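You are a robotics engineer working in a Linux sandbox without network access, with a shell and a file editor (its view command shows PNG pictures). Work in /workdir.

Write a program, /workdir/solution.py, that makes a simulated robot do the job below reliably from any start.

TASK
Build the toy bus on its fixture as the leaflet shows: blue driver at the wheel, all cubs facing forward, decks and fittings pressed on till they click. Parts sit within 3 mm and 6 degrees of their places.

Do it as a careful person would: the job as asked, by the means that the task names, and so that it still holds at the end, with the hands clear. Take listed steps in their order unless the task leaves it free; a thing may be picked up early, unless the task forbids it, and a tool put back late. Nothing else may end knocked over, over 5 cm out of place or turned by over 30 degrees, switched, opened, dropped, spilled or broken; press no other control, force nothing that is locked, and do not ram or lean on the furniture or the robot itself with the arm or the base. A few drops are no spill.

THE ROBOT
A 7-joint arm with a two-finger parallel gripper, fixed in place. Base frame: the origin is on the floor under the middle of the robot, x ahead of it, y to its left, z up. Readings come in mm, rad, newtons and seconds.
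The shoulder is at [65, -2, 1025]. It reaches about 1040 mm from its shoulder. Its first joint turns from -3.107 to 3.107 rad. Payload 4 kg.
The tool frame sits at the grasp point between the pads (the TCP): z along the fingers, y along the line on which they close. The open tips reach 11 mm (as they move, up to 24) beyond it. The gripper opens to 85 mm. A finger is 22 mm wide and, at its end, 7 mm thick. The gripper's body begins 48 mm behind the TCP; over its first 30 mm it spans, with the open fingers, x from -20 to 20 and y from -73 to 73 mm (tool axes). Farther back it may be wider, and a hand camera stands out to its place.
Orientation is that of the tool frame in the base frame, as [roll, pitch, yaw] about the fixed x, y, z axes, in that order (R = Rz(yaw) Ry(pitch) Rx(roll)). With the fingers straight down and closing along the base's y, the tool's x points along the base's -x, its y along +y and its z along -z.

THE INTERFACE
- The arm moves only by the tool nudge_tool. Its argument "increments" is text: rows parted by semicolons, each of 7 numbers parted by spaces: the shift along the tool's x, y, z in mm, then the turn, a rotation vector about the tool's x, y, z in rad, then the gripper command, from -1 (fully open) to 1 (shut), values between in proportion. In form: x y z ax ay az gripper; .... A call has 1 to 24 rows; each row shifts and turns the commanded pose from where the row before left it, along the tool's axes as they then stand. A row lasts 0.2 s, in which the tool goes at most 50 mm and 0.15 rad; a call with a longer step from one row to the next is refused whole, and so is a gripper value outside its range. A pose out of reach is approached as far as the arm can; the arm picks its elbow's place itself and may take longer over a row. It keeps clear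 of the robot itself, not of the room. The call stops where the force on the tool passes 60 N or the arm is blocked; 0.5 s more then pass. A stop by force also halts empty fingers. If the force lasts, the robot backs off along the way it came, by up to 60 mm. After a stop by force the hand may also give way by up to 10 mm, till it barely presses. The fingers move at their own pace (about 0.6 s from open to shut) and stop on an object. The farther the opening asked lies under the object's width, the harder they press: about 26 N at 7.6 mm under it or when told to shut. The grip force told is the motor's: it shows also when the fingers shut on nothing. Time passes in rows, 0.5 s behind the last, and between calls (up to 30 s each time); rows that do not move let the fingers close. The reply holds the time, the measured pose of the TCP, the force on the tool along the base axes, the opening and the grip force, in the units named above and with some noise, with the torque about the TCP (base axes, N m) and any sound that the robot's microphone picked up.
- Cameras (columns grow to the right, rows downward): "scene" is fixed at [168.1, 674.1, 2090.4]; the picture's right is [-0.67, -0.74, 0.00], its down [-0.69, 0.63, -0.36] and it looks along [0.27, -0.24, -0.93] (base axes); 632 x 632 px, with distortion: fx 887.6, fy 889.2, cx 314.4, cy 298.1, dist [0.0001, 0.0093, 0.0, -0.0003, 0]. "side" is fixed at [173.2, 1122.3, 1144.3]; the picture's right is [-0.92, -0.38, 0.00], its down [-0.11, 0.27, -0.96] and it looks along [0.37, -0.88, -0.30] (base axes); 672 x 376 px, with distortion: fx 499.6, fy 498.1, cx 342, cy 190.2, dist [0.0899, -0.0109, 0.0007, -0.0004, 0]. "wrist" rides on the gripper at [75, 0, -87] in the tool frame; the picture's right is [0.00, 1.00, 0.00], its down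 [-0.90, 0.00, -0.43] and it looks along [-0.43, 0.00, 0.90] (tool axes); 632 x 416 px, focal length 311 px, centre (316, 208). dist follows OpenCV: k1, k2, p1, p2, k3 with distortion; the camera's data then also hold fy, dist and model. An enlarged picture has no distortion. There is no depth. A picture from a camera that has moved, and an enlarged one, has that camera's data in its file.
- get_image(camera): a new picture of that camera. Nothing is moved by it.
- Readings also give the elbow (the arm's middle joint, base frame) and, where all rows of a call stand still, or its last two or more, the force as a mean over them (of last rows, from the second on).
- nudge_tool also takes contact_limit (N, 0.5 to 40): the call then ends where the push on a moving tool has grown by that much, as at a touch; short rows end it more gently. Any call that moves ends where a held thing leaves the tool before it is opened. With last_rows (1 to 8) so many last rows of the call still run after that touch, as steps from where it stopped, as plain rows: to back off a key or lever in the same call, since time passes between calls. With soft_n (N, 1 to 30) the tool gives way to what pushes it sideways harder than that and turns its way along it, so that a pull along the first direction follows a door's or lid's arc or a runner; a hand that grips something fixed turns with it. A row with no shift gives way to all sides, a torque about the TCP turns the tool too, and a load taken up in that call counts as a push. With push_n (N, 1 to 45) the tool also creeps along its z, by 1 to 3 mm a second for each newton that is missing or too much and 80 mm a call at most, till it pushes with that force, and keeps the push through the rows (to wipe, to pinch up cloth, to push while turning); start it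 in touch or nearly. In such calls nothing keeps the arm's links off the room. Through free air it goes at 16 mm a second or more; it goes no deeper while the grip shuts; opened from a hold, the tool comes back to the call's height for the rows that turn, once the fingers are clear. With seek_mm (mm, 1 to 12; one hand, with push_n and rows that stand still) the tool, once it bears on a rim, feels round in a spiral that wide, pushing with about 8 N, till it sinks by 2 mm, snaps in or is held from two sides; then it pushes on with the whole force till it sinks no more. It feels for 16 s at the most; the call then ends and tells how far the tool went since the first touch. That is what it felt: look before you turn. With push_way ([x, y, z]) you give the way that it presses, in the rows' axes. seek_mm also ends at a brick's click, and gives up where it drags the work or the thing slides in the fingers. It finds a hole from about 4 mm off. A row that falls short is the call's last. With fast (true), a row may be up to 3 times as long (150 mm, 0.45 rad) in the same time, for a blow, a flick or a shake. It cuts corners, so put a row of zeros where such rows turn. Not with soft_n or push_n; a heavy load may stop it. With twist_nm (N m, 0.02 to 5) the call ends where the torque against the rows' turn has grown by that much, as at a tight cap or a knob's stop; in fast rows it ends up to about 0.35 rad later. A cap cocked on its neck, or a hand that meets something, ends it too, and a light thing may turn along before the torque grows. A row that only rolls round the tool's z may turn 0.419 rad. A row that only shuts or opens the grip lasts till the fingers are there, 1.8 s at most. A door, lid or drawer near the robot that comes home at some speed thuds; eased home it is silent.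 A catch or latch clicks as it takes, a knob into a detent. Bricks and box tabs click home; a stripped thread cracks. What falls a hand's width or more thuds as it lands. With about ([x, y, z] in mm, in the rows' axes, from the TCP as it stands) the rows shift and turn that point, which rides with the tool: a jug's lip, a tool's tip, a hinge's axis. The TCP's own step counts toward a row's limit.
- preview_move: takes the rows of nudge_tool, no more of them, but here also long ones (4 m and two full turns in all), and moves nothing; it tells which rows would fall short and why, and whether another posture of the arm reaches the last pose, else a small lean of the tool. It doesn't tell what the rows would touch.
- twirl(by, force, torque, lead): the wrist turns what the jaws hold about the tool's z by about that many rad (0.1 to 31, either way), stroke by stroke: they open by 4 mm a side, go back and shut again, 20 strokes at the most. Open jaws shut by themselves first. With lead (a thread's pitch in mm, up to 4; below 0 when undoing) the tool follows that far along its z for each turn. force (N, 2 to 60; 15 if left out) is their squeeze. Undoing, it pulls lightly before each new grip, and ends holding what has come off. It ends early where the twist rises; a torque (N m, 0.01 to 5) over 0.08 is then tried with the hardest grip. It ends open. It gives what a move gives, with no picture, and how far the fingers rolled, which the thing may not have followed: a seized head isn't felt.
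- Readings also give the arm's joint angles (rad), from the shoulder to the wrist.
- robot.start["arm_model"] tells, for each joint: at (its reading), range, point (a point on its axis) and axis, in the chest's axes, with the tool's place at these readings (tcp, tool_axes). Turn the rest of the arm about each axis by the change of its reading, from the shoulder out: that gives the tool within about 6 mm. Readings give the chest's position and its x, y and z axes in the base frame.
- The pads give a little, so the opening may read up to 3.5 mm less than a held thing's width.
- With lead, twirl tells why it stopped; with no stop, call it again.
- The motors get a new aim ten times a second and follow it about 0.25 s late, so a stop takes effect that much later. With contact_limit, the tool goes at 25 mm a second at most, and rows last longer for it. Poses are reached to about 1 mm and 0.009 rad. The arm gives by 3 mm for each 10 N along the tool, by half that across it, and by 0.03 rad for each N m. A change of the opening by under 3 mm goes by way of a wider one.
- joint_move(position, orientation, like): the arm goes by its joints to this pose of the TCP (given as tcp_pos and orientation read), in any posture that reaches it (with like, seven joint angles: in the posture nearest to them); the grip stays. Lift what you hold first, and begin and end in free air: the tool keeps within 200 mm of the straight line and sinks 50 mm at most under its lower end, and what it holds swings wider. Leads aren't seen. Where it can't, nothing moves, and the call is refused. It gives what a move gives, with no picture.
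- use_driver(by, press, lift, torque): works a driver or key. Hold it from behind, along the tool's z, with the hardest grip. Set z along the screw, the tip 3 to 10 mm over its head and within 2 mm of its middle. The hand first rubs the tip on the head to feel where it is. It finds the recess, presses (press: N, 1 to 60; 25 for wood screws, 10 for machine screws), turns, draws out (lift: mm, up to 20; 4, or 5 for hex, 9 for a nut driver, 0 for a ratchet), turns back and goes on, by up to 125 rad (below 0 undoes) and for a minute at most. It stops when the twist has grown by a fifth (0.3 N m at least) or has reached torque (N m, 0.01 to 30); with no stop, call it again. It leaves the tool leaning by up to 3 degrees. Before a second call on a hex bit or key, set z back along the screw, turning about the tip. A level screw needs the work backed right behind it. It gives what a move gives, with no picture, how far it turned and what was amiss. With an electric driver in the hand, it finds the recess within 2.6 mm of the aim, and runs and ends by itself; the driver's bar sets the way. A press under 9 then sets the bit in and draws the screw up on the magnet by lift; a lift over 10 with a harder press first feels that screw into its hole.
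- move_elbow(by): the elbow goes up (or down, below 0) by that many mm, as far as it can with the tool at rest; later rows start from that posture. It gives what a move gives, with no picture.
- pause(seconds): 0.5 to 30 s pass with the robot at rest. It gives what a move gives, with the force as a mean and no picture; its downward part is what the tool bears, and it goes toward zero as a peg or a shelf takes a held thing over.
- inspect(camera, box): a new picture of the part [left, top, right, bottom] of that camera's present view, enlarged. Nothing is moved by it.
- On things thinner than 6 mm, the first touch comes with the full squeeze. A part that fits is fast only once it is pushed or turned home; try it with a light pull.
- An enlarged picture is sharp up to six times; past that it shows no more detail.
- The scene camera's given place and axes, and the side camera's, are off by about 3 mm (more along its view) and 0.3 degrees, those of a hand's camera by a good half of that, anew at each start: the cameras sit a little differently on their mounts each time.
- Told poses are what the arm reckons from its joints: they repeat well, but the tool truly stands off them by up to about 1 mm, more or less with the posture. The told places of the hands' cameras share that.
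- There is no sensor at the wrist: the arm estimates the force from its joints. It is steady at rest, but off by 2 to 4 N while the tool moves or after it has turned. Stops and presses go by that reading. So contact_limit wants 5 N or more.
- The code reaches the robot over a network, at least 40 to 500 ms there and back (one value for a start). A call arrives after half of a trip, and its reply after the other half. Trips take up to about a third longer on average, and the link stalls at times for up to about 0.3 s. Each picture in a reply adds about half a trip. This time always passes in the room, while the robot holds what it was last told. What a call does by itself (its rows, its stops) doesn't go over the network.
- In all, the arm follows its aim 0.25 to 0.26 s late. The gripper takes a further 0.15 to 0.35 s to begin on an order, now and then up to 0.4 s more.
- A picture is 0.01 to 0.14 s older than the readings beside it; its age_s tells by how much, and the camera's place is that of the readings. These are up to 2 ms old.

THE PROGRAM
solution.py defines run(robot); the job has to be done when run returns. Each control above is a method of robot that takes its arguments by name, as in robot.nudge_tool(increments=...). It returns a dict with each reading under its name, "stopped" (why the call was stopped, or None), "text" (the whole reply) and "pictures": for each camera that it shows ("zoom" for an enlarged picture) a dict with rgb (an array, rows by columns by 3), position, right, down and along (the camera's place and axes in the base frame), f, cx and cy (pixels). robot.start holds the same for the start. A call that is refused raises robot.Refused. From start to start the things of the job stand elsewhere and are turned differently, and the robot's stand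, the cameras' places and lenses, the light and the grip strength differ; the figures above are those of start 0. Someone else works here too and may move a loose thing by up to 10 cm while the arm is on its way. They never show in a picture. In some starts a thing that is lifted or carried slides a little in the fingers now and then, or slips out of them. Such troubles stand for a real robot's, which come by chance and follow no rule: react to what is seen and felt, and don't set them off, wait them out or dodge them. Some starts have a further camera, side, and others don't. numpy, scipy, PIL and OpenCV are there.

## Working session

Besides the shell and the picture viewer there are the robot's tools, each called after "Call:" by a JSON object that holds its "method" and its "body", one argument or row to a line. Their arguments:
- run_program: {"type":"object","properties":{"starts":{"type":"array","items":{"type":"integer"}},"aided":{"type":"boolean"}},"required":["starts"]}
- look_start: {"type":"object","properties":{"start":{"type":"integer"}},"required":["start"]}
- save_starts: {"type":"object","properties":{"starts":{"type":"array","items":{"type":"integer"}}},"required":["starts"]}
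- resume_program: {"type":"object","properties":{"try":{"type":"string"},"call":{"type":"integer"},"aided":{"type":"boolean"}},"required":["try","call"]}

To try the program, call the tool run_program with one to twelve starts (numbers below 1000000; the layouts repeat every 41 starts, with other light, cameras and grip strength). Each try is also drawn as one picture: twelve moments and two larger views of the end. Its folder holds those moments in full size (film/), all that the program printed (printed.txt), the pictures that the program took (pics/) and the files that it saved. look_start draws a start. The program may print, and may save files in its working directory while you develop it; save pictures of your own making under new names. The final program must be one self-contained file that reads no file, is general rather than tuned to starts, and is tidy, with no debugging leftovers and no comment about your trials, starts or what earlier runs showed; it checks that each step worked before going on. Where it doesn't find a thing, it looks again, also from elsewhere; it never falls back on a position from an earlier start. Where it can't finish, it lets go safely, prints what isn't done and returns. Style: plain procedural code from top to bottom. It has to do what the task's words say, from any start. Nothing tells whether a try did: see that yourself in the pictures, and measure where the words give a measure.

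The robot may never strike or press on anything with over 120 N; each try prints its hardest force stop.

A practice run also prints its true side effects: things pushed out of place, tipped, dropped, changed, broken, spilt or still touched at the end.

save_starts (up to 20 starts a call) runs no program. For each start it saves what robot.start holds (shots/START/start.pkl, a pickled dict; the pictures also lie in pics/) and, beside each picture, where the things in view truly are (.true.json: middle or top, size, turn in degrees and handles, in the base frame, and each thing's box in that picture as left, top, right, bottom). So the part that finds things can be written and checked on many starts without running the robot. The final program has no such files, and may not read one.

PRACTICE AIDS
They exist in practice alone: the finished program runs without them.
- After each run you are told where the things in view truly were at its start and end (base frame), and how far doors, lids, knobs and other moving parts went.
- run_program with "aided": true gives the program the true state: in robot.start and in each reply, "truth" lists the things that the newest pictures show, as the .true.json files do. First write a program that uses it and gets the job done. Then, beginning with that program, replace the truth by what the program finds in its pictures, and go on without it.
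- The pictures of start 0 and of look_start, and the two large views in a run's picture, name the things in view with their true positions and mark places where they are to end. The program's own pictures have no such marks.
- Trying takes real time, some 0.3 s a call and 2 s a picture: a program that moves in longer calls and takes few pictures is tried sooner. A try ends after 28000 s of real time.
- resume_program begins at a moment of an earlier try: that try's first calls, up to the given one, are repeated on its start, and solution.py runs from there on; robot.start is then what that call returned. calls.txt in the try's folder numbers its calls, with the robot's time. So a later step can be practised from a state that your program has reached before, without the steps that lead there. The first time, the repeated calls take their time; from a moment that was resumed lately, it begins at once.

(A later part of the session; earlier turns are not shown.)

```bash
cd /workdir; cat src/40* src/45*
```

```text
# ---------------------------------------------------------------- the arm

CAMERA = pose((75, 0, -87), turn=np.array([[0, 1, 0], [-0.9023, 0, -0.431], [-0.431, 0, 0.9023]]).T)
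REACH = (262, 712)
ASIDE = -55
RANDOM = np.random.default_rng(0)
STATE = {}


class Setback(Exception):
    """A step didn't go as planned."""


def aim(place, heading, lean=(0, 0, 0)):
    """The tool pointing down with its x (the camera's side) along the heading, leant by a rotation vector."""
    turn = Rotation.from_rotvec(lean, degrees=True) * Rotation.from_euler("xz", [180, heading], degrees=True)
    return pose(place, turn=turn.as_matrix())


def raised(T, rise):
    return pose((0, 0, rise)) @ T


def bearing(v):
    return np.degrees(np.arctan2(v[1], v[0]))


def wrist_of(T):
    """The wrist's place as seen from the shoulder."""
    return T[:3, 3] - STATE["hand length"] * T[:3, 2] - STATE["shoulder"]


def polar(T):
    """A tool pose as the wrist's distance and bearing, the TCP's height, the roll, and the lean aside and inward."""
    wrist = wrist_of(T)
    axis = np.cross([0, 0, -1], T[:3, 2])
    lean = unit(axis) * np.degrees(np.arctan2(np.linalg.norm(axis), -T[2, 2]))
    heading = yaw_of(Rotation.from_rotvec(-lean, degrees=True).as_matrix() @ T[:3, :3])
    return np.array([np.hypot(*wrist[:2]), bearing(wrist), T[2, 3], wrap(heading - bearing(wrist)),
                     *apply(pose(yaw=-bearing(wrist)), lean)[:2]])


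def from_polar(p):
    distance, azimuth, height, roll, *lean = p
    T = aim((0, 0, 0), azimuth + roll, apply(pose(yaw=azimuth), [*lean, 0]))
    T[:3, 3] = STATE["shoulder"] + level(azimuth) * distance + STATE["hand length"] * T[:3, 2]
    T[2, 3] = height
    return T


def in_reach(T):
    """Whether the arm gets to this pose with its elbow up and its wrist's joints well within their ranges."""
    wrist, (upper, fore) = wrist_of(T), STATE["arm lengths"]
    distance, azimuth = np.linalg.norm(wrist), bearing(wrist)
    if not REACH[0] < distance < REACH[1] or abs(azimuth) > 120:
        return False
    dip = np.arccos(wrist[2] / distance) + np.arccos((fore ** 2 + distance ** 2 - upper ** 2) / (2 * fore * distance))
    joints = Rotation.from_euler("ZY", [np.radians(azimuth), dip]).as_matrix().T @ T[:3, :3]
    bend, roll = np.degrees(np.arccos(np.clip(joints[2, 2], -1, 1))), polar(T)[3]
    last = roll + wrap(bearing(joints[2]) - roll)
    return 10 < bend < 110 and abs(bearing(joints[:, 2])) < 110 and max(abs(roll), abs(last)) < 160


def way_through(goals, stride):
    """Poses from the first goal through the others, on arcs round the robot and at most a row apart."""
    way = [goals[0]]
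    for goal in goals[1:]:
        start, end = polar(way[-1]), polar(goal)
        rough = [from_polar(p) for p in np.linspace(start, end, 5)]
        steps = np.array([untwist(inverse(a) @ b) for a, b in zip(rough, rough[1:])])
        rows = 4 * np.max(np.linalg.norm(steps.reshape(4, 2, 3), axis=2) / [stride, 7.5])
        way += [from_polar(p) for p in np.linspace(start, end, int(np.ceil(rows - 0.01)) + 1)[1:]]
    return way


def note(reply):
    STATE["tool"] = pose(reply["tcp_pos"], turn=Rotation.from_euler("xyz", reply["orientation"]).as_matrix())
    STATE["width"], STATE["joints"] = reply["gripper_width"], reply["joint angles"]
    STATE["clicks"] += len(re.findall("snap|click", str(reply.get("heard"))))
    STATE["popped"] |= "pop" in str(reply.get("heard"))
    if STATE["held"]:
        STATE["held"]["T"] = STATE["tool"] @ STATE["hold"]
    return reply


def send(steps, **options):
    """Runs rows of six numbers (mm and degrees in the tool's axes) with the present grip order."""
    for first in range(0, len(steps), 24):
        rows, aimed = [], STATE["aimed"]
        for step in steps[first:first + 24]:
            rows.append(" ".join("%.5f" % v for v in [*step[:3], *np.radians(step[3:]), STATE["grip"]]))
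            aimed = aimed @ twist(step)
        reply = note(STATE["robot"].nudge_tool(increments="; ".join(rows), **options))
        # The arm doesn't tell its commanded pose: it is reckoned here and drawn toward the readings.
        off = untwist(inverse(aimed) @ STATE["tool"])
        astray = reply["stopped"] or np.abs(off).max() > 2.5
        STATE["aimed"] = aimed @ twist(off * (1.0 if astray else 0.25))
        if reply["stopped"]:
            break
    return reply


def move(*goals, stride=42.0, **options):
    way = way_through([STATE["aimed"], *goals], stride)
    return send([untwist(inverse(a) @ b) for a, b in zip(way, way[1:])] + [np.zeros(6)], **options)


def go(*goals):
    """Moves through free air, and checks that the tool got there."""
    reply = move(*goals)
    if reply["stopped"] or np.abs(untwist(inverse(goals[-1]) @ STATE["tool"])).max() > 4:
        raise Setback("the arm didn't get there: %s" % reply["stopped"])


def set_grip(width):
    STATE["grip"] = float(np.clip(1 - width / 42.5, -1, 1))
    return send([np.zeros(6)])


# ---------------------------------------------------------------- the room that the hand needs

def tip_reach(width):
    """How far the fingertips stand beyond the TCP at this opening."""
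    return np.sqrt(57.15 ** 2 - (width / 2 - 6) ** 2) - 32.9


def hand_boxes(width):
    """Ranges of x, |y| and z that hold pads, their backs, knuckles, links, palm, wrist, plug and camera."""
    w, tip = width / 2, tip_reach(width)
    return np.array([[-11, 11, w, w + 7.5, tip - 38, tip], [-8, 8, w + 7.5, w + 14, tip - 38, tip - 6.5],
                     [-14, 14, w + 3, w + 32, tip - 58, tip - 36], [-20, 20, w + 3, 73, -95, tip - 50],
                     [-20, 20, 0, 73, -95, -48], [-42, 42, 0, 42, -330, -85], [-57, -35, 0, 17, -112, -72],
                     [35, 97, 0, 14, -112, -75]])


def distance_to(boxes, points):
    """The least distance between boxes and points, 30 at the most."""
    low, high = boxes[:, None, 0::2], boxes[:, None, 1::2]
    points = points[((points > low.min(0) - 30) & (points < high.max(0) + 30)).all(1)]
    return np.sqrt((np.maximum(low - points, points - high).clip(0) ** 2).sum(2).min(initial=900))


def clearance(tool, width, points):
    local = apply(inverse(tool), points)
    local[:, 1] = np.abs(local[:, 1])
    return distance_to(hand_boxes(width), local)


def hand_bottom(tool, width):
    boxes = hand_boxes(width)
    boxes[:, 2] = -boxes[:, 3]
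    return tool[2, 3] + (boxes.reshape(-1, 3, 2) * tool[2, :3, None]).min(2).sum(1).min()


def bottom_of(kind, T):
    return apply(T, SHAPES[kind]["corners"])[:, 2].min()


def others(*these):
    return [thing for thing in STATE["things"] if not any(thing is this for this in these)]


def passing_room(tool, points):
    """The clearance of the hand together with what it holds."""
    room = clearance(tool, STATE["width"], points)
    if STATE["held"]:
        corners = SHAPES[STATE["held"]["kind"]]["corners"]
        bounds = np.c_[corners.min(0), corners.max(0)].reshape(1, 6)
        room = min(room, distance_to(bounds, apply(inverse(tool @ STATE["hold"]), points)))
    return room


def cruising(T, rise, radius):
    """The two poses by which the tool leaves T for a height over the table: straight up, then drawn in."""
    bottom = hand_bottom(T, STATE["width"])
    if STATE["held"]:
        bottom = min(bottom, bottom_of(STATE["held"]["kind"], T @ STATE["hold"]))
    lift, wrist, reach = max(STATE["table"] + rise - bottom, 0), wrist_of(T), REACH[1] - 2
    headroom = np.sqrt(max(reach ** 2 - wrist[:2] @ wrist[:2], 0)) - wrist[2]
    high = polar(raised(T, lift))
    high[0] = min(high[0], radius, np.sqrt(reach ** 2 - (wrist[2] + lift) ** 2))
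    return [raised(T, np.clip(headroom, 0, lift)), from_polar(high)]


def travel(goal):
    """Goes to the goal by the lowest way that keeps clear of all things, with the elbow up."""
    if abs(STATE["joints"][2]) > 0.35:
        note(STATE["robot"].move_elbow(by=150))
    points = cloud(others(STATE["held"]))
    points = points[points[:, 2] > STATE["table"] + 40][::3]
    best = None
    for radius, rise in itertools.product((800, 540, 440), (65, 95, 125, 160, 200)):
        vias = cruising(STATE["aimed"], rise, radius) + cruising(goal, rise, radius)[::-1]
        room = min(passing_room(T, points) for T in way_through(vias, 25))
        if not best or room > best[0]:
            best = room, vias
        if room > 11:
            break
    go(*best[1], goal)


# ---------------------------------------------------------------- looking

def make_view(picture, mount=np.eye(4)):
    axes = np.stack([picture["right"], picture["down"], picture["along"]], 1)
    told = pose(picture["position"], turn=Rotation.from_matrix(axes).as_matrix())
    return dict(rgb=picture["rgb"], told=told, pose=told @ mount, f=picture["f"],
                centre=np.array([picture["cx"], picture["cy"]]) - 0.5, blockers=[])


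def enlarged(camera, left_top_right_bottom, mount=np.eye(4)):
    reply = STATE["robot"].inspect(camera=camera, box=[int(round(v)) for v in left_top_right_bottom])
    return make_view(reply["pictures"]["zoom"], mount)


def pads_shape(width):
    a, tip = np.linspace(0, np.pi / 2, 5), tip_reach(width)
    half = [(10.9, tip - 37.6), *zip(5.6 + 5.3 * np.cos(a), tip - 5.3 + 5.3 * np.sin(a))]
    return build([("grey", np.array([[u * x, side * (width / 2 + y), z] for x, z in half for u in (-1, 1)
                                     for y in (0.05, 6.65)])) for side in (-1, 1)])


def hand_view(points, margin=8.0):
    """An enlarged picture of these points from the hand camera, which knows what the fingers hide."""
    whole = dict(STATE["wrist view"], pose=STATE["tool"] @ CAMERA @ STATE["mount"])
    size, pixels = np.array(whole["rgb"].shape[1::-1], float), project(whole, points)
    low, high = np.clip(pixels.min(0), 0, size), np.clip(pixels.max(0), 0, size)
    span = size * np.clip(((high - low + 2 * margin * pixels_per_mm(whole, points.mean(0))) / size).max(), 1 / 6, 1)
    corner = np.clip((low + high - span) / 2, 0, size - span)
    view = enlarged("wrist", [*corner, *(corner + span)], STATE["mount"])
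    view["tool"] = view["told"] @ inverse(CAMERA)
    planes = [np.c_[np.vstack([-np.eye(3), np.eye(3)]) * [1, side, 1], np.r_[ranges[0::2], -ranges[1::2]] - 0.5]
              for ranges in hand_boxes(STATE["width"])[:5] for side in (-1, 1)]
    view["blockers"] = [(dict(planes=planes), view["tool"])]
    return view


def corners_of(thing):
    return apply(thing["T"], SHAPES[thing["kind"]]["corners"])


def middle_of(thing):
    return apply(thing["T"], SHAPES[thing["kind"]]["middle"])


def around(thing, reach=60):
    """The other things that come within this reach of the thing."""
    return [other for other in others(thing) if np.linalg.norm(middle_of(other) - middle_of(thing))
            < reach + SHAPES[other["kind"]]["radius"] + SHAPES[thing["kind"]]["radius"]]


def viewpoints(thing, distance):
    """Free tool poses that show the thing from about this distance, each with its share of the thing in sight."""
    middle, points = middle_of(thing), cloud(others(STATE["held"]))[::3]
    azimuth, blockers = bearing(middle - STATE["shoulder"]), as_blockers(around(thing, 150))
    targets = skin_of(thing)[::len(SHAPES[thing["kind"]]["skin"]) // 60]
    found = []
    for roll in range(-135, 136, 45):
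        for lean, further in itertools.product((0, -15, -28, -40, 15), (0, 40, 80)):
            T = aim(middle, azimuth + roll, level(azimuth + 90) * lean) @ pose((0, 0, -distance - further))
            if in_reach(T) and hand_bottom(T, 85) > STATE["table"] + 60 and clearance(T, 85, points) > 14:
                found.append((T, 1 - hidden(targets, apply(T, CAMERA[:3, 3]), blockers).mean()))
                break
    if not found:
        raise Setback("there is no place from which to see the " + thing["kind"])
    return found


def two_views(thing, margin):
    """Pictures of the thing from two sides that lie well apart."""
    middle = middle_of(thing)

    def worth(pair):
        (a, seen_a), (b, seen_b) = pair
        sight_a, sight_b = (unit(apply(T, CAMERA[:3, 3]) - middle) for T in (a, b))
        detour = abs(polar(a)[3] - polar(STATE["tool"])[3]) + abs(polar(a)[3] - polar(b)[3])
        return np.linalg.norm(sight_a - sight_b) + 0.7 * min(seen_a, seen_b) - detour / 2000

    views = []
    for T, _ in max(itertools.product(viewpoints(thing, 75 + 0.3 * SHAPES[thing["kind"]]["radius"]), repeat=2), key=worth):
        travel(T)
        views.append(hand_view(corners_of(thing), margin))
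    return views


def glance(azimuth):
    """The scene camera's picture, with the arm parked to one side."""
    travel(from_polar([400, azimuth, STATE["shoulder"][2] + 10, 0, 0, 0]))
    return make_view(STATE["robot"].get_image(camera="scene")["pictures"]["scene"], STATE["scene mount"])


def survey(azimuth):
    """A sharp view of the whole table, which knows what has changed since the last glance from the same side."""
    whole = glance(azimuth)
    size = np.array(whole["rgb"].shape[1::-1])
    corners = [np.array(tile) * (size - 2) / 3 for tile in itertools.product(range(3), repeat=2)]
    view = stitch([enlarged("scene", [*corner, *(corner + (size + 4) / 3)]) for corner in corners], whole)
    if azimuth == ASIDE and "earlier view" in STATE:
        view["changes"] = changes(whole, STATE["earlier view"])
    return view


def calibrate(fixture):
    """Finds how the hand camera truly sits, the table's height and the fixture's pose; the rest follows the fixture."""
    shape, first_guess = SHAPES["fixture"], fixture["T"]
    set_grip(50)
    views = []
    for T, _ in viewpoints(fixture, 140)[::2]:
        travel(T)
        views.append(hand_view(corners_of(fixture), 16))
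    pads = pads_shape(STATE["width"])
    close = dict(hand_view(apply(STATE["tool"], pads["corners"]), 6), blockers=[])
    seeming = search(pads, close["tool"], [close], (5, 5, 7, 0, 0, 0))
    seeming, _ = refine(pads, seeming, [close], (3, 3, 3, 0, 0, 0))
    mount = inverse(close["told"]) @ close["tool"] @ inverse(seeming) @ close["told"]
    for view in views:
        view["pose"] = view["told"] @ mount
    guesses = [search(shape, first_guess @ pose(yaw=yaw), views, (20, 20, 8, 0, 0, 2)) for yaw in (0, 180)]
    guesses = [search(shape, T, views, (4, 4, 4, 0, 0, 1)) for T in guesses]
    T, _ = max((refine(shape, T, views, (3, 3, 3, 0, 0, 2), widths=(1, 0.8, 0.6)) for T in guesses), key=lambda fit: fit[1])
    doubt = np.array([3, 3, 3, 0.3, 0.3, 0.3, 5, 5, 5, 0.001, 0.001, 2])
    for width in (1, 0.8, 0.6, 0.45, 0.35, 0.25, 0.2, 0.2):
        frame = pivot(shape, T, np.eye(3))
        normal, target, agreements = np.diag(1 / doubt ** 2), np.zeros(12), []
        for model, place, view in [(shape, T, view) for view in views] + [(pads, close["tool"], close)]:
            view["pose"] = view["told"] @ mount
            points, pixels, normals, _ = trace(model, place, view, count=700)
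            scale = pixels_per_mm(view, place[:3, 3])
            offset, weight = match(view, pixels, normals, max(width * scale, 1.0))
            J = np.c_[-sensitivity(view, points, normals, view["pose"]),
                      sensitivity(view, points, normals, frame) * (model is shape)] / scale
            normal += J.T @ (J * weight[:, None])
            target += J.T @ (weight * offset / scale)
            agreements.append(weight.mean())
        step = np.linalg.solve(normal, target)
        mount, T = mount @ twist(step[:6]), frame @ twist(step[6:]) @ inverse(frame) @ T
    if min(np.mean(agreements), agreements[-1]) < 0.35:
        raise Setback("the hand camera doesn't make out the fixture and the fingers")
    shift, scene = pose(T[:3, 3] - first_guess[:3, 3]), STATE["scene view"]["pose"]
    for thing in STATE["things"]:
        thing["T"] = shift @ thing["T"]
    fixture.update(T=T, measured=True)
    STATE.update({"mount": mount, "table": T[2, 3], "scene mount": inverse(scene) @ shift @ scene})
```

```bash
cd /workdir; cat src/50*
```

```text
# ---------------------------------------------------------------- choosing grips

# The leaflet's steps: the part, its shirt, the part that it goes on, and its place there.
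STEPS = [("chassis", None, "fixture", (0, 0, 16)),
         ("ballast", None, "chassis", (0, 0, 8)),
         *[("wheel set", None, "chassis", (x, 0, -5)) for x in (-52, 52)],
         ("lower deck", None, "chassis", (0, 0, 8)),
         ("steering wheel", None, "lower deck", (41, 0, 30)),
         *[("cub", shirt, "lower deck", (x, 0, 18)) for shirt, x in (("green", -52), ("green", -17), ("blue", 18))],
         ("bonnet", None, "lower deck", (68.5, 0, 30)),
         ("flower", None, "bonnet", (1.4, 0, 15.2)),
         *[("pillar", None, "lower deck", (x, y, 30)) for x in (-76, 44) for y in (-19, 19)],
         ("upper deck", None, "lower deck", (-16, 0, 72)),
         ("windscreen", None, "upper deck", (47.3, 0, 7.8)),
         *[("cub", "orange", "upper deck", (x, 0, 4)) for x in (-39, -6, 27)]]

# Ways to grip: the pinched point, how far the tips go past it, the width there, and the tool's headings.
ALONG, ACROSS, ANY = (0, 180), (90, 270), range(0, 360, 30)
GRIPS = {
    "chassis": [((x, 0, 4.5), 3, 52, ALONG) for x in (0, -12, 12)],
    "ballast": [((0, 0, 9.5), 4, 23.8, ALONG), ((0, 0, 9.5), 4, 39.8, ACROSS)],
    "wheel set": [((0, 0, 20), 10, 75.8, ALONG)],
    "lower deck": [((x, 0, 20), 10, 52, ALONG) for x in (0, -12, 12)],
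    "steering wheel": [((0, 0, 14.4), 4.5, 19, ANY)],
    "cub": [((0, 0, 28.7), 11, 25.2, ALONG)],
    "bonnet": [((-3, 0, 10), 4.5, 47.9, ALONG), ((0, 0, 10), 4.5, 28, ACROSS)],
    "flower": [((0, 0, 12), 4, 17.7, range(0, 360, 36))],
    "pillar": [((0, 0, 34), 8, 11.6, ANY), ((0, 0, 38), 5, 11.6, ANY)],
    "upper deck": [((x, 0, 10), 7, 52, ALONG) for x in (0, -12, 12)],
    "windscreen": [((0, 0, 24), 9, 33.2, ALONG)],
}
# The points at which a part may be pinched only to move it.
PINCHES = {kind: [point for point, *_ in ways[:1]] for kind, ways in GRIPS.items()}
PINCHES.update({kind: [(x, 0, z) for x in (0, -25, 25, -50, 50)]
                for kind, z in (("chassis", 4.5), ("lower deck", 18), ("upper deck", 9))})
PINCHES.update({"ballast": [(0, 0, 6.6)], "wheel set": [(0, y, 20) for y in (0, -33, 33)],
                "steering wheel": [(0, 0, 14.4), (0, 0, 7), (0, 0, 1)], "flower": [(0, 0, 12), (0, 0, 4)],
                "cub": [(0, 0, 28.7), (0, 0, 19), (0, 0, 9)], "pillar": [(0, 0, 34), (0, 0, 22), (0, 0, 6)]})
ROUND = ("steering wheel", "cub", "flower", "pillar")
DECKS = ("chassis", "lower deck", "upper deck")
CLICKING = ("lower deck", "steering wheel", "bonnet", "flower", "pillar", "upper deck")
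HOVER = 32


def grips_of(thing, tilts):
    """Tool poses in an upright thing's frame, tilted about the closing line and kept off its foot."""
    for rank, (point, depth, width, headings) in enumerate(GRIPS[thing["kind"]]):
        for heading, tilt in itertools.product(headings, tilts):
            G = aim(point, heading, level(heading + 90) * tilt) @ pose((0, 0, depth - tip_reach(width)))
            back = max(1.2 - hand_bottom(G, width), 0) / -G[2, 2]
            if back < depth + 11 * abs(np.sin(np.radians(tilt))):
                yield dict(pose=G @ pose((0, 0, -back)), width=width, cost=0.6 * rank + abs(tilt) / 12 + back / 3)


def pinch(thing, tips):
    """The grip with the fingertips at this pose, or None if the pads wouldn't close well on the thing there."""
    shape, tips = SHAPES[thing["kind"]], inverse(thing["T"]) @ tips
    local = apply(inverse(tips), shape["skin"])
    local = local[(np.abs(local[:, 0]) < 11) & (np.abs(local[:, 2] + 19) < 19)]
    if len(local) < 10:
        return None
    a, b = (local[np.abs(local[:, 1] - y) < 0.7].mean(0) for y in (local[:, 1].min(), local[:, 1].max()))
    width, margin = np.ptp(local[:, 1]), min(11 - max(abs(a[0]), abs(b[0])), -max(a[2], b[2]))
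    skew, lever = np.linalg.norm((a - b)[::2]), np.linalg.norm(apply(tips, (a + b) / 2) - shape["middle"])
    if width > 78 or margin < 1.8 or skew > 6:
        return None
    return dict(pose=tips @ pose((0, (a[1] + b[1]) / 2, -tip_reach(width))), width=width,
                cost=0.8 * max(5 - margin, 0) + skew / 3 + lever / 25)


def spare_grips(thing):
    """Tool poses in the thing's frame that serve to move it, however it lies."""
    turn, lines = thing["T"][:3, :3], np.eye(3)
    if thing["kind"] in ROUND:
        lines = [UP, unit(np.cross(turn[2], UP))] if abs(turn[2, 2]) < 0.9 else [level(yaw) for yaw in ANY[:6]]
    lines = [side * turn @ line for line in lines for side in (-1, 1) if abs(turn[2] @ line) < 0.6]
    for y, tilt in itertools.product(lines, range(-56, 57, 8)):
        z = Rotation.from_rotvec(y * tilt, degrees=True).apply(unit(y * y[2] - UP))
        for point, depth in itertools.product(PINCHES[thing["kind"]], (3, 8)):
            tips = pose(apply(thing["T"], point) + depth * z, turn=np.c_[np.cross(y, z), y, z])
            lacks = STATE["table"] + 1.2 - hand_bottom(tips @ pose((0, 0, -tip_reach(30))), 30)
            for lift in (max(lacks, 0), lacks + 6)[:1 + (lacks > -3)]:
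                grip = pinch(thing, raised(tips, lift))
                if grip and z[2] < -0.5 and hand_bottom(thing["T"] @ grip["pose"], grip["width"]) > STATE["table"] + 0.6:
                    yield dict(grip, cost=grip["cost"] + (tilt / 30) ** 2)


def grips_for_rest(grips, rest):
    """Those of the grips with which the thing can be set down in this pose; on its side it may fall a little."""
    found = []
    for grip in grips:
        tool = rest @ grip["pose"]
        fall = max(0.8 - hand_bottom(tool, grip["width"]), 0)
        if tool[2, 2] < -0.53 and abs(tool[2, 1]) < 0.27 and fall < (7 if lean_of(rest) > 20 else 1):
            found.append(dict(grip, fall=fall, cost=grip["cost"] + ((180 - lean_of(tool)) / 30) ** 2 + fall / 2))
    return sorted(found, key=lambda grip: grip["cost"])


def rests_of(thing):
    """Poses on the level z = 0 in which to set the thing down: upright, else as it lies, else on another side."""
    shape = SHAPES[thing["kind"]]
    turns = [thing["T"][:3, :3]] + [rest @ pose(yaw=yaw)[:3, :3] for rest in resting_turns(shape)
                                    for yaw in (ANY if thing["kind"] in ROUND else (0, 180))]
    yield np.eye(4)
    for turn in turns:
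        rest = come_to_rest(shape, pose(-turn @ shape["middle"], turn=turn), lambda points: 0, (0.1, 0.1, 0.03, 0))
        if 60 < lean_of(rest) < 120:
            yield rest


def near_points(things, place):
    points = cloud(things)
    return points[np.linalg.norm(points[:, :2] - place[:2], axis=1) < 130 + 1.9 * (points[:, 2] - STATE["table"])]


def open_grips(thing, grips, obstacles):
    """The grips to which the hand gets, best first, each with the opening that leaves most room."""
    points, found = near_points(obstacles + [thing], middle_of(thing)), []
    for grip in grips:
        tool = thing["T"] @ grip["pose"]
        if in_reach(tool) and in_reach(raised(tool, 55)):
            room, opening = max((clearance(tool, w, points), w) for w in np.minimum(grip["width"] + np.array([12, 7]), 85))
            if room > 2:
                found.append(dict(grip, opening=opening, room=room, cost=grip["cost"] - min(room, 4.5)))
    return sorted(found, key=lambda grip: grip["cost"])


def alike(kind, T):
    """The poses in which the part looks as it does at T."""
    return [T @ pose(yaw=yaw) for yaw in range(0, 360, SHAPES[kind]["period"] or 30)]


def best_plan(thing, grips, goals, obstacles, least=1.0):
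    """The best of the grips with the one of the goals at which it can set the thing down, or None."""
    plans = []
    for grip, goal in itertools.product(grips, goals):
        tool = goal @ grip["pose"]
        if in_reach(tool) and in_reach(raised(tool, HOVER + 8)):
            roll, first_roll = polar(tool)[3], polar(thing["T"] @ grip["pose"])[3]
            plans.append(dict(grip, goal=goal, cost=grip["cost"] + (abs(roll) + abs(first_roll)) / 300))
    points, best = near_points(obstacles if plans else [], goals[0][:3, 3]), None
    for plan in sorted(plans, key=lambda plan: plan["cost"]):
        if best and best["cost"] <= plan["cost"]:
            break
        room = min(clearance(plan["goal"] @ plan["pose"], plan["width"] + slack, points) for slack in (0, 6))
        plan["cost"] += max(4 - room, 0)
        if room > least and (not best or plan["cost"] < best["cost"]):
            best = plan
    return best


def fixed_things():
    return [thing for thing in STATE["things"] if thing["kind"] in FURNITURE or thing.get("built")]


def loose_things():
    return others(*fixed_things())


def the(kind):
    return next(thing for thing in STATE["things"] if thing["kind"] == kind)


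def whole_bus():
    """The parts as they will stand in the end."""
    poses, parts = {"fixture": the("fixture")["T"]}, []
    for kind, _, support, place in STEPS:
        poses[kind] = poses[support] @ pose(place)
        parts.append(dict(kind=kind, T=poses[kind]))
    return parts


def fitting_plan(thing, goal, obstacles):
    """A plan to take the thing straight to its place on the bus, or None."""
    grips = open_grips(thing, grips_of(thing, range(-36, 37, 12)), obstacles)
    return best_plan(thing, grips, alike(thing["kind"], goal), obstacles)


def stands(thing):
    return lean_of(thing["T"]) < 4 and lies_on_table(thing, STATE["table"])


def next_grips(thing):
    """The grips with which the thing would be taken from the table: to its place, or to stand it up."""
    if stands(thing):
        return list(grips_of(thing, range(-24, 25, 12)))
    return grips_for_rest(spare_grips(thing), np.eye(4))[:20]


def stays_in_reach(thing, grips, obstacles):
    """Whether the hand would still get to the thing with the whole bus standing."""
    return any(grip["room"] > 3.5 for grip in open_grips(thing, grips, obstacles + whole_bus()))


def table_room(thing, poses):
    """How much bare table there would be round the thing in each of these poses."""
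    top, bare = STATE["table view"], STATE["bare table"].astype(np.uint8)
    for other in others(thing):
        blot(bare, top, other)
    room = np.pad(distance_transform_edt(bare)[1:-1, 1:-1], 1).astype(np.float32) / 0.8
    footprints = np.array([apply(T, SHAPES[thing["kind"]]["skin"][::25]) for T in poses])
    footprints[..., 2] = STATE["table"]
    return sample(room, project(top, footprints)).min(1)


def parking_plan(thing, grips):
    """A plan to set the thing on a free and handy spot of the table with one of the grips, or None."""
    spots = [np.r_[(STATE["shoulder"] + level(azimuth) * distance)[:2], STATE["table"]]
             for azimuth in range(-60, 91, 4) for distance in range(350, 640, 25)]
    for rest in rests_of(thing):
        usable = grips_for_rest(grips, rest)[:12]
        later = next_grips(dict(thing, T=pose(spots[0]) @ rest)) if usable else []
        if not later:
            continue
        goals = [pose(spot, yaw) @ rest for spot in spots for yaw in ANY]
        room = table_room(thing, goals)
        cost = [np.linalg.norm(goal[:3, 3] - thing["T"][:3, 3]) for goal in goals] + 12 * np.maximum(40 - room, 0)
        for k in [k for k in np.argsort(cost) if room[k] > 8][:450]:
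            plan = best_plan(thing, usable, [goals[k]], others(thing), 5)
            if plan and stays_in_reach(dict(thing, T=goals[k]), later, others(thing)):
                return dict(plan, goal=raised(plan["goal"], plan["fall"]))
    return None


def moving_plan(thing, obstacles):
    """A plan to pick the thing up in any way and park it, or None."""
    return parking_plan(thing, open_grips(thing, spare_grips(thing), obstacles))


def raking_plan(thing, obstacles):
    """A plan to hook the fingertips behind a far deck and draw it near enough for a grip, or None."""
    if thing["kind"] not in DECKS or lean_of(thing["T"]) > 20:
        return None
    side = np.sign(thing["T"][:3, 1] @ (thing["T"][:3, 3] - STATE["shoulder"]))
    points, own = cloud(obstacles), skin_of(thing)
    for length in range(40, 240, 20):
        goal = thing["T"] @ pose((0, -side * length, 0))
        if clashes(dict(thing, T=goal @ pose((0, -side * 8, 0))), obstacles):
            return None
        if open_grips(dict(thing, T=goal), grips_of(thing, range(-36, 37, 12)), obstacles):
            break
    for tilt, behind in itertools.product(range(12, 61, 8), range(36, 80, 2)):
        G = aim((0, side * behind, 0), side * 90, (side * tilt, 0, 0)) @ pose((0, 0, -tip_reach(60)))
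        G = raised(G, 2 - hand_bottom(G, 60))
        tool, gap = thing["T"] @ G, clearance(thing["T"] @ G, 60, own)
        way = way_through([tool, goal @ pose((0, -side * gap, 0)) @ G], 10)
        if 4 < gap < 7 and in_reach(tool) and in_reach(raised(tool, 55)) and min(clearance(T, 60, points) for T in way) > 2:
            return dict(pose=G, opening=60, gap=side * gap, goal=goal @ pose((0, -side * (gap + 8), 0)))
    return None


def in_the_way(thing, plan):
    """The loose things that the hand would touch in following the plan."""
    return [other for other in loose_things() if plan and other is not thing and
            (clearance(thing["T"] @ plan["pose"], plan["opening"], skin_of(other)) < 2.5
             or clearance(plan["goal"] @ plan["pose"], plan["width"] + 6, skin_of(other)) < 1.5)]
```

```bash
cd /workdir; cat src/60* src/70*
```

```text
# ---------------------------------------------------------------- handling the parts

def fit(thing, views, span, slack, axes=np.eye(3), guess=None):
    """The thing's pose as the views show it, within the span of where it is thought to be, and the agreement."""
    shape, near = SHAPES[thing["kind"]], as_blockers(around(thing))
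    T = search(shape, thing["T"] if guess is None else guess, views, span, near, axes)
    return refine(shape, T, views, slack, near, axes)


def ranked(thing, fits, views):
    """The fits, those first that the views bear out best."""
    shape, near = SHAPES[thing["kind"]], as_blockers(around(thing))
    return sorted(fits, key=lambda pair: -evidence(shape, pair[0], views, near))


def best_way_round(thing, T, views, slack):
    """The best fit among the pose's turns about the thing's own upright line."""
    shape, near = SHAPES[thing["kind"]], as_blockers(around(thing))
    yaws = range(0, shape["period"] or 1, 15 if thing["kind"] in ROUND else 180)
    return ranked(thing, [refine(shape, turned(shape, T, yaw), views, slack, near) for yaw in yaws], views)[0]


def strewn(shape, T, span, count, axes=np.eye(3)):
    """Poses strewn within the span round T."""
    frame = pivot(shape, T, axes)
    return [frame @ twist(step) @ inverse(frame) @ T for step in RANDOM.uniform(-1, 1, (count, 6)) * span]


def fit_freely(thing, guesses, views):
    """The best fit in any posture that can be reached from these guesses."""
    shape, ground = SHAPES[thing["kind"]], relief(others(thing), STATE["table"])
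    span, slack = np.array([3, 3, 3, 4, 4, 4]), (3, 3, 3, 6, 6, 6)
    fits = ranked(thing, [fit(thing, views, span, slack, guess=T) for T in guesses], views)
    for share, keep in ((1, 3), (0.6, 2), (0.3, 1)):
        starts = [T for best, _ in fits[:keep] for T in strewn(shape, best, share * np.array([6, 6, 12, 15, 15, 15]), 8)]
        starts[::2] = [come_to_rest(shape, T, ground) for T in starts[::2]]
        fits = ranked(thing, fits[:keep] + [fit(thing, views, span, slack, guess=T) for T in starts], views)
        fits[0] = ranked(thing, [fits[0], best_way_round(thing, fits[0][0], views, slack)], views)[0]
    return righted(shape, fits[0][0]), fits[0][1]


def forget(thing, why):
    STATE.update(things=others(thing), stale=True)
    raise Setback("the %s %s" % (thing["kind"], why))


def look_over(thing):
    """Measures a loose thing and its neighbours with the hand camera."""
    kind, shape, views = thing["kind"], SHAPES[thing["kind"]], two_views(thing, 28)
    slack = (3, 3, 0.1, 0, 0, 8)
    T, agreement = best_way_round(thing, fit(thing, views, (6, 6, 0, 0, 0, 10), slack)[0], views, slack)
    if agreement < 0.45 or not stands(thing):
        seed = np.r_[middle_of(thing)[:2], corners_of(thing)[:, 2].min()]
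        found = [best_near(kind, views[0], seed, others(thing), rest) for rest in resting_turns(shape)]
        T, agreement = fit_freely(thing, [T, thing["T"]] + [guess["T"] for guess in found if guess["score"]], views)
        if lean_of(T) < 4 and abs(T[2, 3] - STATE["table"]) < 1.5:
            T, agreement = best_way_round(thing, pose([*T[:2, 3], STATE["table"]], yaw_of(T)), views, slack)
    if agreement < 0.33:
        STATE["mistaken"].append(thing)
        forget(thing, "isn't where it was")
    thing.update(T=T, measured=True)
    if kind == "cub":
        votes = [shirt_votes(T, view, as_blockers(around(thing))) for view in views]
        thing["shirt"] = {name: sum(vote[name] for vote in votes) for name in SHIRTS}
    for other in around(thing, 20):
        if other["kind"] not in FURNITURE and not other.get("built"):
            T, agreement = fit(other, views, (4, 4, 0, 0, 0, 0), (2, 2, 0, 0, 0, 2))
            if agreement > 0.5:
                other["T"] = T


def settle(goal):
    """Goes to the goal and corrects what the arm misses it by."""
    for _ in range(3):
        go(goal)
        if np.abs(untwist(inverse(goal) @ STATE["tool"]) / [1, 1, 2, 1, 1, 0.6]).max() < 0.4:
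            break


def lower(goal):
    """Goes down to the goal gently; tells by how much a touch kept the tool short of it."""
    reply = move(goal, stride=2.5, contact_limit=7)
    return STATE["tool"][2, 3] - goal[2, 3] if reply["stopped"] else 0.0


def press(goal, force):
    """Goes down to the goal, ever slower, and on till it pushes with that force; the hand then eases off."""
    rises = [25, 20, 16, 13, 10.5, 8, 6, 4, *np.arange(2.5, -0.6 * force - 3, -force / 8)]
    height = STATE["aimed"][2, 3] - goal[2, 3]
    if not move(*[raised(goal, rise) for rise in rises if rise < height - 0.5], contact_limit=force)["stopped"]:
        move(goal)


def reach_for(thing, plan):
    """Brings the open fingers down beside the thing, after a last look from just above it."""
    set_grip(plan["opening"])
    tool = thing["T"] @ plan["pose"]
    above = max(corners_of(thing)[:, 2].max() + 8 - hand_bottom(tool, plan["opening"]), 15)
    travel(raised(tool, above))
    T, agreement = fit(thing, [hand_view(corners_of(thing))], (4, 4, 0, 0, 0, 0), (2, 2, 0, 0, 0, 0.5))
    if agreement < 0.28:
        forget(thing, "has been moved")
    thing["T"], tool = T, T @ plan["pose"]
    go(raised(tool, above))
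    if lower(tool) > 1.5:
        forget(thing, "stopped the fingers on their way down")


def holding():
    """Whether something keeps the fingers from closing as far as they are told."""
    return STATE["width"] > 42.5 * (1 - STATE["grip"]) + 2


def fit_in_hand(hold, tries):
    """How the held thing seems to sit in the fingers, and the agreement; it has slid only if that fits far better."""
    thing = STATE["held"]
    shape, view, near = SHAPES[thing["kind"]], hand_view(corners_of(thing)), as_blockers(around(thing))
    start, axes, rolls = view["tool"] @ hold, view["tool"][:3, :3], thing["kind"] in ROUND
    best = refine(shape, start, [view], (3, 0.3, 3, 0, 3, 0), near, axes)
    most = 1.15 * evidence(shape, best[0], [view], near)
    for guess in strewn(shape, raised(start, -2), (4, 0, 6, 0, 12, 30 * rolls), tries, axes):
        T, agreement = fit(thing, [view], (3, 0, 4, 0, 6, 10 * rolls), (3, 0.3, 3, rolls, 6, 6 * rolls), axes, guess)
        slide = untwist(inverse(pivot(shape, start, axes)) @ T @ inverse(start) @ pivot(shape, start, axes))
        worth = evidence(shape, T, [view], near) * (1 - np.abs(slide) @ [0.01, 0.01, 0.005, 0.003, 0.003, 0.002])
        if worth > most:
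            best, most = (T, agreement), worth
    return inverse(view["tool"]) @ best[0], best[1]


def pick(thing, plan):
    """Grips the thing and lifts it; a glance beforehand lets it be found again if it falls."""
    STATE["earlier view"] = glance(ASIDE)
    reach_for(thing, plan)
    set_grip(plan["width"] - 14)
    if not holding() or abs(STATE["width"] - plan["width"]) > (3.5 if stands(thing) else 6):
        set_grip(plan["opening"])
        forget(thing, "isn't between the fingers as it should be")
    missed = untwist(inverse(STATE["tool"]) @ thing["T"] @ plan["pose"]) * [1, 0, 1, 0, 1, 0]
    STATE.update(held=thing, hold=twist(missed) @ inverse(plan["pose"]), plan=dict(plan, goal=thing["T"]))
    STATE["seeming"] = fit_in_hand(STATE["hold"], 0)[0]
    go(raised(STATE["aimed"], 20))


def look_in_hand():
    """Compares the held thing with how it looked before, and allows for what it has slid."""
    kind, (now, agreement) = STATE["held"]["kind"], fit_in_hand(STATE["seeming"], 24)
    if not holding() or agreement < 0.3:
        raise Setback("the %s can't be made out in the fingers" % kind)
    sights = [unit(apply(T, SHAPES[kind]["corners"]) - CAMERA[:3, 3]) for T in (now, STATE["seeming"])]
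    if np.linalg.norm(sights[0] - sights[1], axis=1).mean() > 0.005:
        STATE.update(hold=now @ inverse(STATE["seeming"]) @ STATE["hold"], seeming=now)


def let_go(width):
    STATE["held"] = None
    set_grip(width)
    move(raised(STATE["aimed"], 25))


def set_down(thing, plan):
    """Carries the held thing to the plan's goal, lowers it till it rests and lets it go."""
    tool = plan["goal"] @ inverse(STATE["hold"])
    travel(raised(tool, HOVER))
    press(tool, 6)
    thing.update(T=plan["goal"], measured=False)
    thing.pop("place", None)
    let_go(max(plan["opening"], STATE["width"] + 7))


def rake(thing, plan):
    """Draws a far deck nearer with the fingertips."""
    reach_for(thing, plan)
    move(plan["goal"] @ plan["pose"], stride=5, contact_limit=12)
    drawn = (STATE["tool"] @ inverse(thing["T"] @ plan["pose"]) @ thing["T"])[:2, 3] - thing["T"][:2, 3]
    thing.update(T=pose([*drawn, 0]) @ thing["T"] @ pose((0, -plan["gap"], 0)), measured=False)
    let_go(plan["opening"])


def shift_one(things):
    """Takes the next measure to park the first of the things that can be gripped; tells whether there is one."""
    for thing in things:
        plan = moving_plan(thing, others(thing))
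        if plan and thing.get("measured"):
            pick(thing, plan)
            set_down(thing, plan)
        elif plan:
            look_over(thing)
        if plan:
            return True
    return False


def make_way(thing, goal):
    """Takes one measure toward a grip on the thing: moves what is in the way, or the thing itself."""
    direct, moving = fitting_plan(thing, goal, fixed_things()), moving_plan(thing, fixed_things())
    if not shift_one(in_the_way(thing, direct) + [thing] + in_the_way(thing, moving)):
        plan = raking_plan(thing, others(thing))
        if not plan:
            forget(thing, "offers no grip")
        rake(thing, plan)


# ---------------------------------------------------------------- putting the parts on the bus

def insert(thing, goal):
    """Sets the held thing into its place and presses it home; a part that should click is held till it does."""
    clicks, clicking = STATE["clicks"], thing["kind"] in CLICKING
    for _ in range(2):
        travel(raised(goal @ inverse(STATE["hold"]), HOVER))
        look_in_hand()
        tool = goal @ inverse(STATE["hold"])
        settle(raised(tool, HOVER))
        press(tool, 9)
        seated = thing["T"][2, 3] < goal[2, 3] + 2.6
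        if seated and clicking and STATE["clicks"] == clicks:
            press(tool, 16)
        if STATE["clicks"] > clicks or (seated and holding() and not clicking):
            return
    STATE["unchecked"] = True
    raise Setback("the %s doesn't go into its place" % thing["kind"])


def press_with_fingertips(thing):
    """Presses on the middle of a part that sits in its place, till it clicks."""
    opening = 30 if thing["kind"] in DECKS else 0
    set_grip(opening)
    points, own = cloud(others(thing)), skin_of(thing)
    tools = [aim([*thing["T"][:2, 3], 0], yaw_of(thing["T"]) + heading) for heading in (ALONG if opening else ANY)]
    top = own[np.linalg.norm(own[:, :2] - thing["T"][:2, 3], axis=1) < 20, 2].max()
    tools = [raised(tool, top + tip_reach(opening)) for tool in tools]
    tool = max(tools, key=lambda tool: in_reach(tool) * clearance(tool, opening, points))
    travel(raised(tool, 12))
    press(tool, 25)
    move(raised(STATE["aimed"], 30))
    set_grip(60)


def misfit(thing, T):
    """How far a built thing at T is from its place; 1 is as much as is let pass."""
    off = untwist(inverse(thing["place"]) @ T)
    off[5] = wrap(off[5], SHAPES[thing["kind"]]["period"] or 1)
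    return np.max(np.abs(off) / [2, 2, 2.8, 4.5, 4.5, 3.5])


def check_fit(thing):
    """Takes a close look at a built thing; one that doesn't sit right, and hasn't clicked, counts as loose again."""
    views, slack = two_views(thing, 14), (2, 2, 2, 2, 2, 5)
    T, agreement = best_way_round(thing, fit(thing, views, (3, 3, 3, 0, 0, 5), slack)[0], views, slack)
    if (agreement < 0.4 or misfit(thing, T) > 1) and thing["kind"] not in CLICKING:
        T, agreement = fit_freely(thing, [T, thing["T"]], views)
    if agreement > 0.3 and misfit(thing, T) < 1:
        thing["T"] = pose([*T[:2, 3], thing["place"][2, 3]], yaw_of(T))
    elif thing["kind"] not in CLICKING:
        STATE["unchecked"] = True
        if agreement < 0.33:
            forget(thing, "isn't in its place")
        thing.update(T=T, built=None)
        raise Setback("the %s doesn't sit right" % thing["kind"])


def check_bus():
    """Looks over the topmost deck and all that stands on it; after a pop, what had clicked is pressed again."""
    for deck in [thing for kind in DECKS for thing in fixed_things() if thing["kind"] == kind][-1:]:
        riders = [thing for thing in fixed_things() if thing.get("built") and thing["built"][2] == deck["kind"]]
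        for thing in [deck] + riders:
            if STATE["popped"] and thing["kind"] in CLICKING:
                press_with_fingertips(thing)
        check_fit(deck)
        views = two_views(deck, 40)
        for thing in riders:
            if thing["kind"] not in CLICKING:
                T, agreement = fit(thing, views, (2, 2, 2, 0, 0, 8), (2, 2, 2, 2, 2, 5))
                if agreement < 0.45 or misfit(thing, T) > 1:
                    check_fit(thing)
    STATE.update(unchecked=False, popped=False)


def fit_on(thing, plan, step):
    pick(thing, plan)
    insert(thing, plan["goal"])
    let_go(STATE["width"] + 6)
    thing.update(built=step, T=plan["goal"], place=plan["goal"])
    check_fit(thing)


# ---------------------------------------------------------------- the job

def begin(robot):
    model = robot.start["arm_model"]
    points = np.array(model["point"])
    STATE.clear()
    STATE.update({"robot": robot, "grip": -1.0, "held": None, "clicks": 0, "popped": False, "things": [], "mistaken": [],
                  "stale": True, "unchecked": False, "table": 740.0, "mount": np.eye(4), "scene mount": np.eye(4),
                  "wrist view": make_view(robot.start["pictures"]["wrist"]),
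                  "scene view": make_view(robot.start["pictures"]["scene"]),
                  "shoulder": points[1] + robot.start["chest position"],
                  "arm lengths": np.linalg.norm(points[[3, 5]] - points[[1, 3]], axis=1),
                  "hand length": np.linalg.norm(model["tcp"] - points[5])})
    note(robot.start)
    STATE["aimed"] = STATE["tool"]


def find_in(view, middle, radius, fallen):
    found = find_things(view, middle, radius, STATE["things"], fallen, STATE["mistaken"])
    for thing in STATE["things"]:
        if thing["kind"] == "cub" and "shirt" not in thing:
            thing["shirt"] = shirt_votes(thing["T"], view)
    return found


def still_there(thing, view):
    shape, near = SHAPES[thing["kind"]], as_blockers(around(thing))
    covered = hidden(skin_of(thing)[::10], view["pose"][:3, 3], near).mean() > 0.5
    return covered or judge(shape, thing["T"], view, near)[1] > 0.3


def take_stock():
    """Finds what is lacking: with the scene camera and the arm on either side, then with the hand camera."""
    again = bool(STATE["things"])
    for azimuth in (ASIDE, 100):
        view = survey(azimuth)
        if azimuth == ASIDE:
            STATE["things"] = fixed_things() + [thing for thing in loose_things() if still_there(thing, view)]
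        found = find_in(view, np.array([600, 200, STATE["table"]]), 650, again)
        if azimuth == ASIDE:
            STATE["table view"], STATE["bare table"] = found
        if not lacking(STATE["things"]):
            break
    for azimuth, distance in itertools.product(range(60, -31, -30), (400, 580)):
        if lacking(STATE["things"]):
            travel(from_polar([distance, azimuth, STATE["table"] + 215, 0, 0, -12]))
            middle = np.r_[(STATE["shoulder"] + level(azimuth) * (distance + 60))[:2], STATE["table"]]
            find_in(hand_view(middle + box(-130, 130, -130, 130, 0, 1)), middle, 190, again)
    STATE["stale"] = False


def next_part(kind, shirt):
    """The loose part that suits the step best: likeliest in colour, then nearest to the fixture."""
    def lead(thing):
        return thing["shirt"][shirt] - max(thing["shirt"][name] for name in SHIRTS if name != shirt) if shirt else 0

    parts = [thing for thing in loose_things() if thing["kind"] == kind and (lead(thing) >= 0 or not thing.get("measured"))]
    return min(parts, default=None, key=lambda thing: (-np.clip(round(lead(thing) * 20), -1, 1), from_fixture(thing)))


def from_fixture(thing):
    return np.linalg.norm(thing["T"][:2, 3] - the("fixture")["T"][:2, 3])


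def hemmed_in():
    """The small parts that stand too near the fixture to be gripped once the bus is tall."""
    return [thing for thing in loose_things() if thing["kind"] not in DECKS and from_fixture(thing) < 150
            and stands(thing) and not stays_in_reach(thing, next_grips(thing), [])]


def strays():
    """The loose things that have toppled or lie on others, topmost first; not those that are all but in place."""
    things = [thing for thing in loose_things()
              if not stands(thing) and ("place" not in thing or lean_of(inverse(thing["place"]) @ thing["T"]) > 8)]
    return sorted(things, key=lambda thing: -middle_of(thing)[2])


def open_steps():
    return [step for step in STEPS if not any(thing.get("built") is step for thing in STATE["things"])]


def advance(step):
    """Takes the next measure toward a step of the leaflet."""
    kind, shirt, support, place = step
    if not any(thing["kind"] == "fixture" for thing in STATE["things"]) or not next_part(kind, shirt):
        STATE["stale"] = True
        raise Setback("the %s or the fixture isn't to be found" % kind)
    thing, goal = next_part(kind, shirt), the(support)["T"] @ pose(place)
    if not the("fixture").get("measured"):
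        calibrate(the("fixture"))
    elif shift_one(strays()):
        return
    elif STATE["unchecked"]:
        check_bus()
    elif kind == "pillar" and shift_one(hemmed_in()):
        return
    elif not thing.get("measured"):
        look_over(thing)
    elif lean_of(thing["T"]) < 8 and (plan := fitting_plan(thing, goal, others(thing))):
        fit_on(thing, plan, step)
        STATE["unchecked"] = not open_steps() or open_steps()[0][0] in DECKS or STATE["popped"]
    else:
        make_way(thing, goal)


def recover():
    """Empties the hand: what it still holds is parked on the table, or else put back."""
    thing, plan = STATE["held"], STATE["plan"]
    if holding():
        set_down(thing, parking_plan(thing, [dict(plan, pose=inverse(STATE["hold"]))]) or plan)
    else:
        STATE.update(held=None, things=others(thing), stale=True, unchecked=True)
        set_grip(60)


def unwind():
    """Lifts the hand a little and rolls it halfway back to the middle of its range."""
    move(raised(STATE["aimed"], 40))
    if abs(STATE["joints"][6]) > 2.6 and STATE["tool"][2, 3] > STATE["table"] + 120:
        send([np.array([0, 0, 0, 0, 0, np.degrees(STATE["joints"][6]) / 24])] * 12)


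def run(robot):
    begin(robot)
    unwind()
    setbacks = []
    for turn in range(300):
        hopeless = turn > 290 or any(setbacks.count(setback) > 3 for setback in setbacks)
        try:
            if STATE["held"]:
                recover()
            elif hopeless or not (open_steps() or STATE["unchecked"]):
                glance(0)
                break
            elif STATE["stale"]:
                take_stock()
            elif open_steps():
                advance(open_steps()[0])
            else:
                check_bus()
        except (Setback, robot.Refused) as setback:
            print("Setback:", setback)
            setbacks.append((len(open_steps()), str(setback)))
            if setbacks.count(setbacks[-1]) > 6:
                break
            unwind()
    print("Not done: " + ", ".join(step[0] for step in open_steps()) if open_steps() else "The bus is built.")
```

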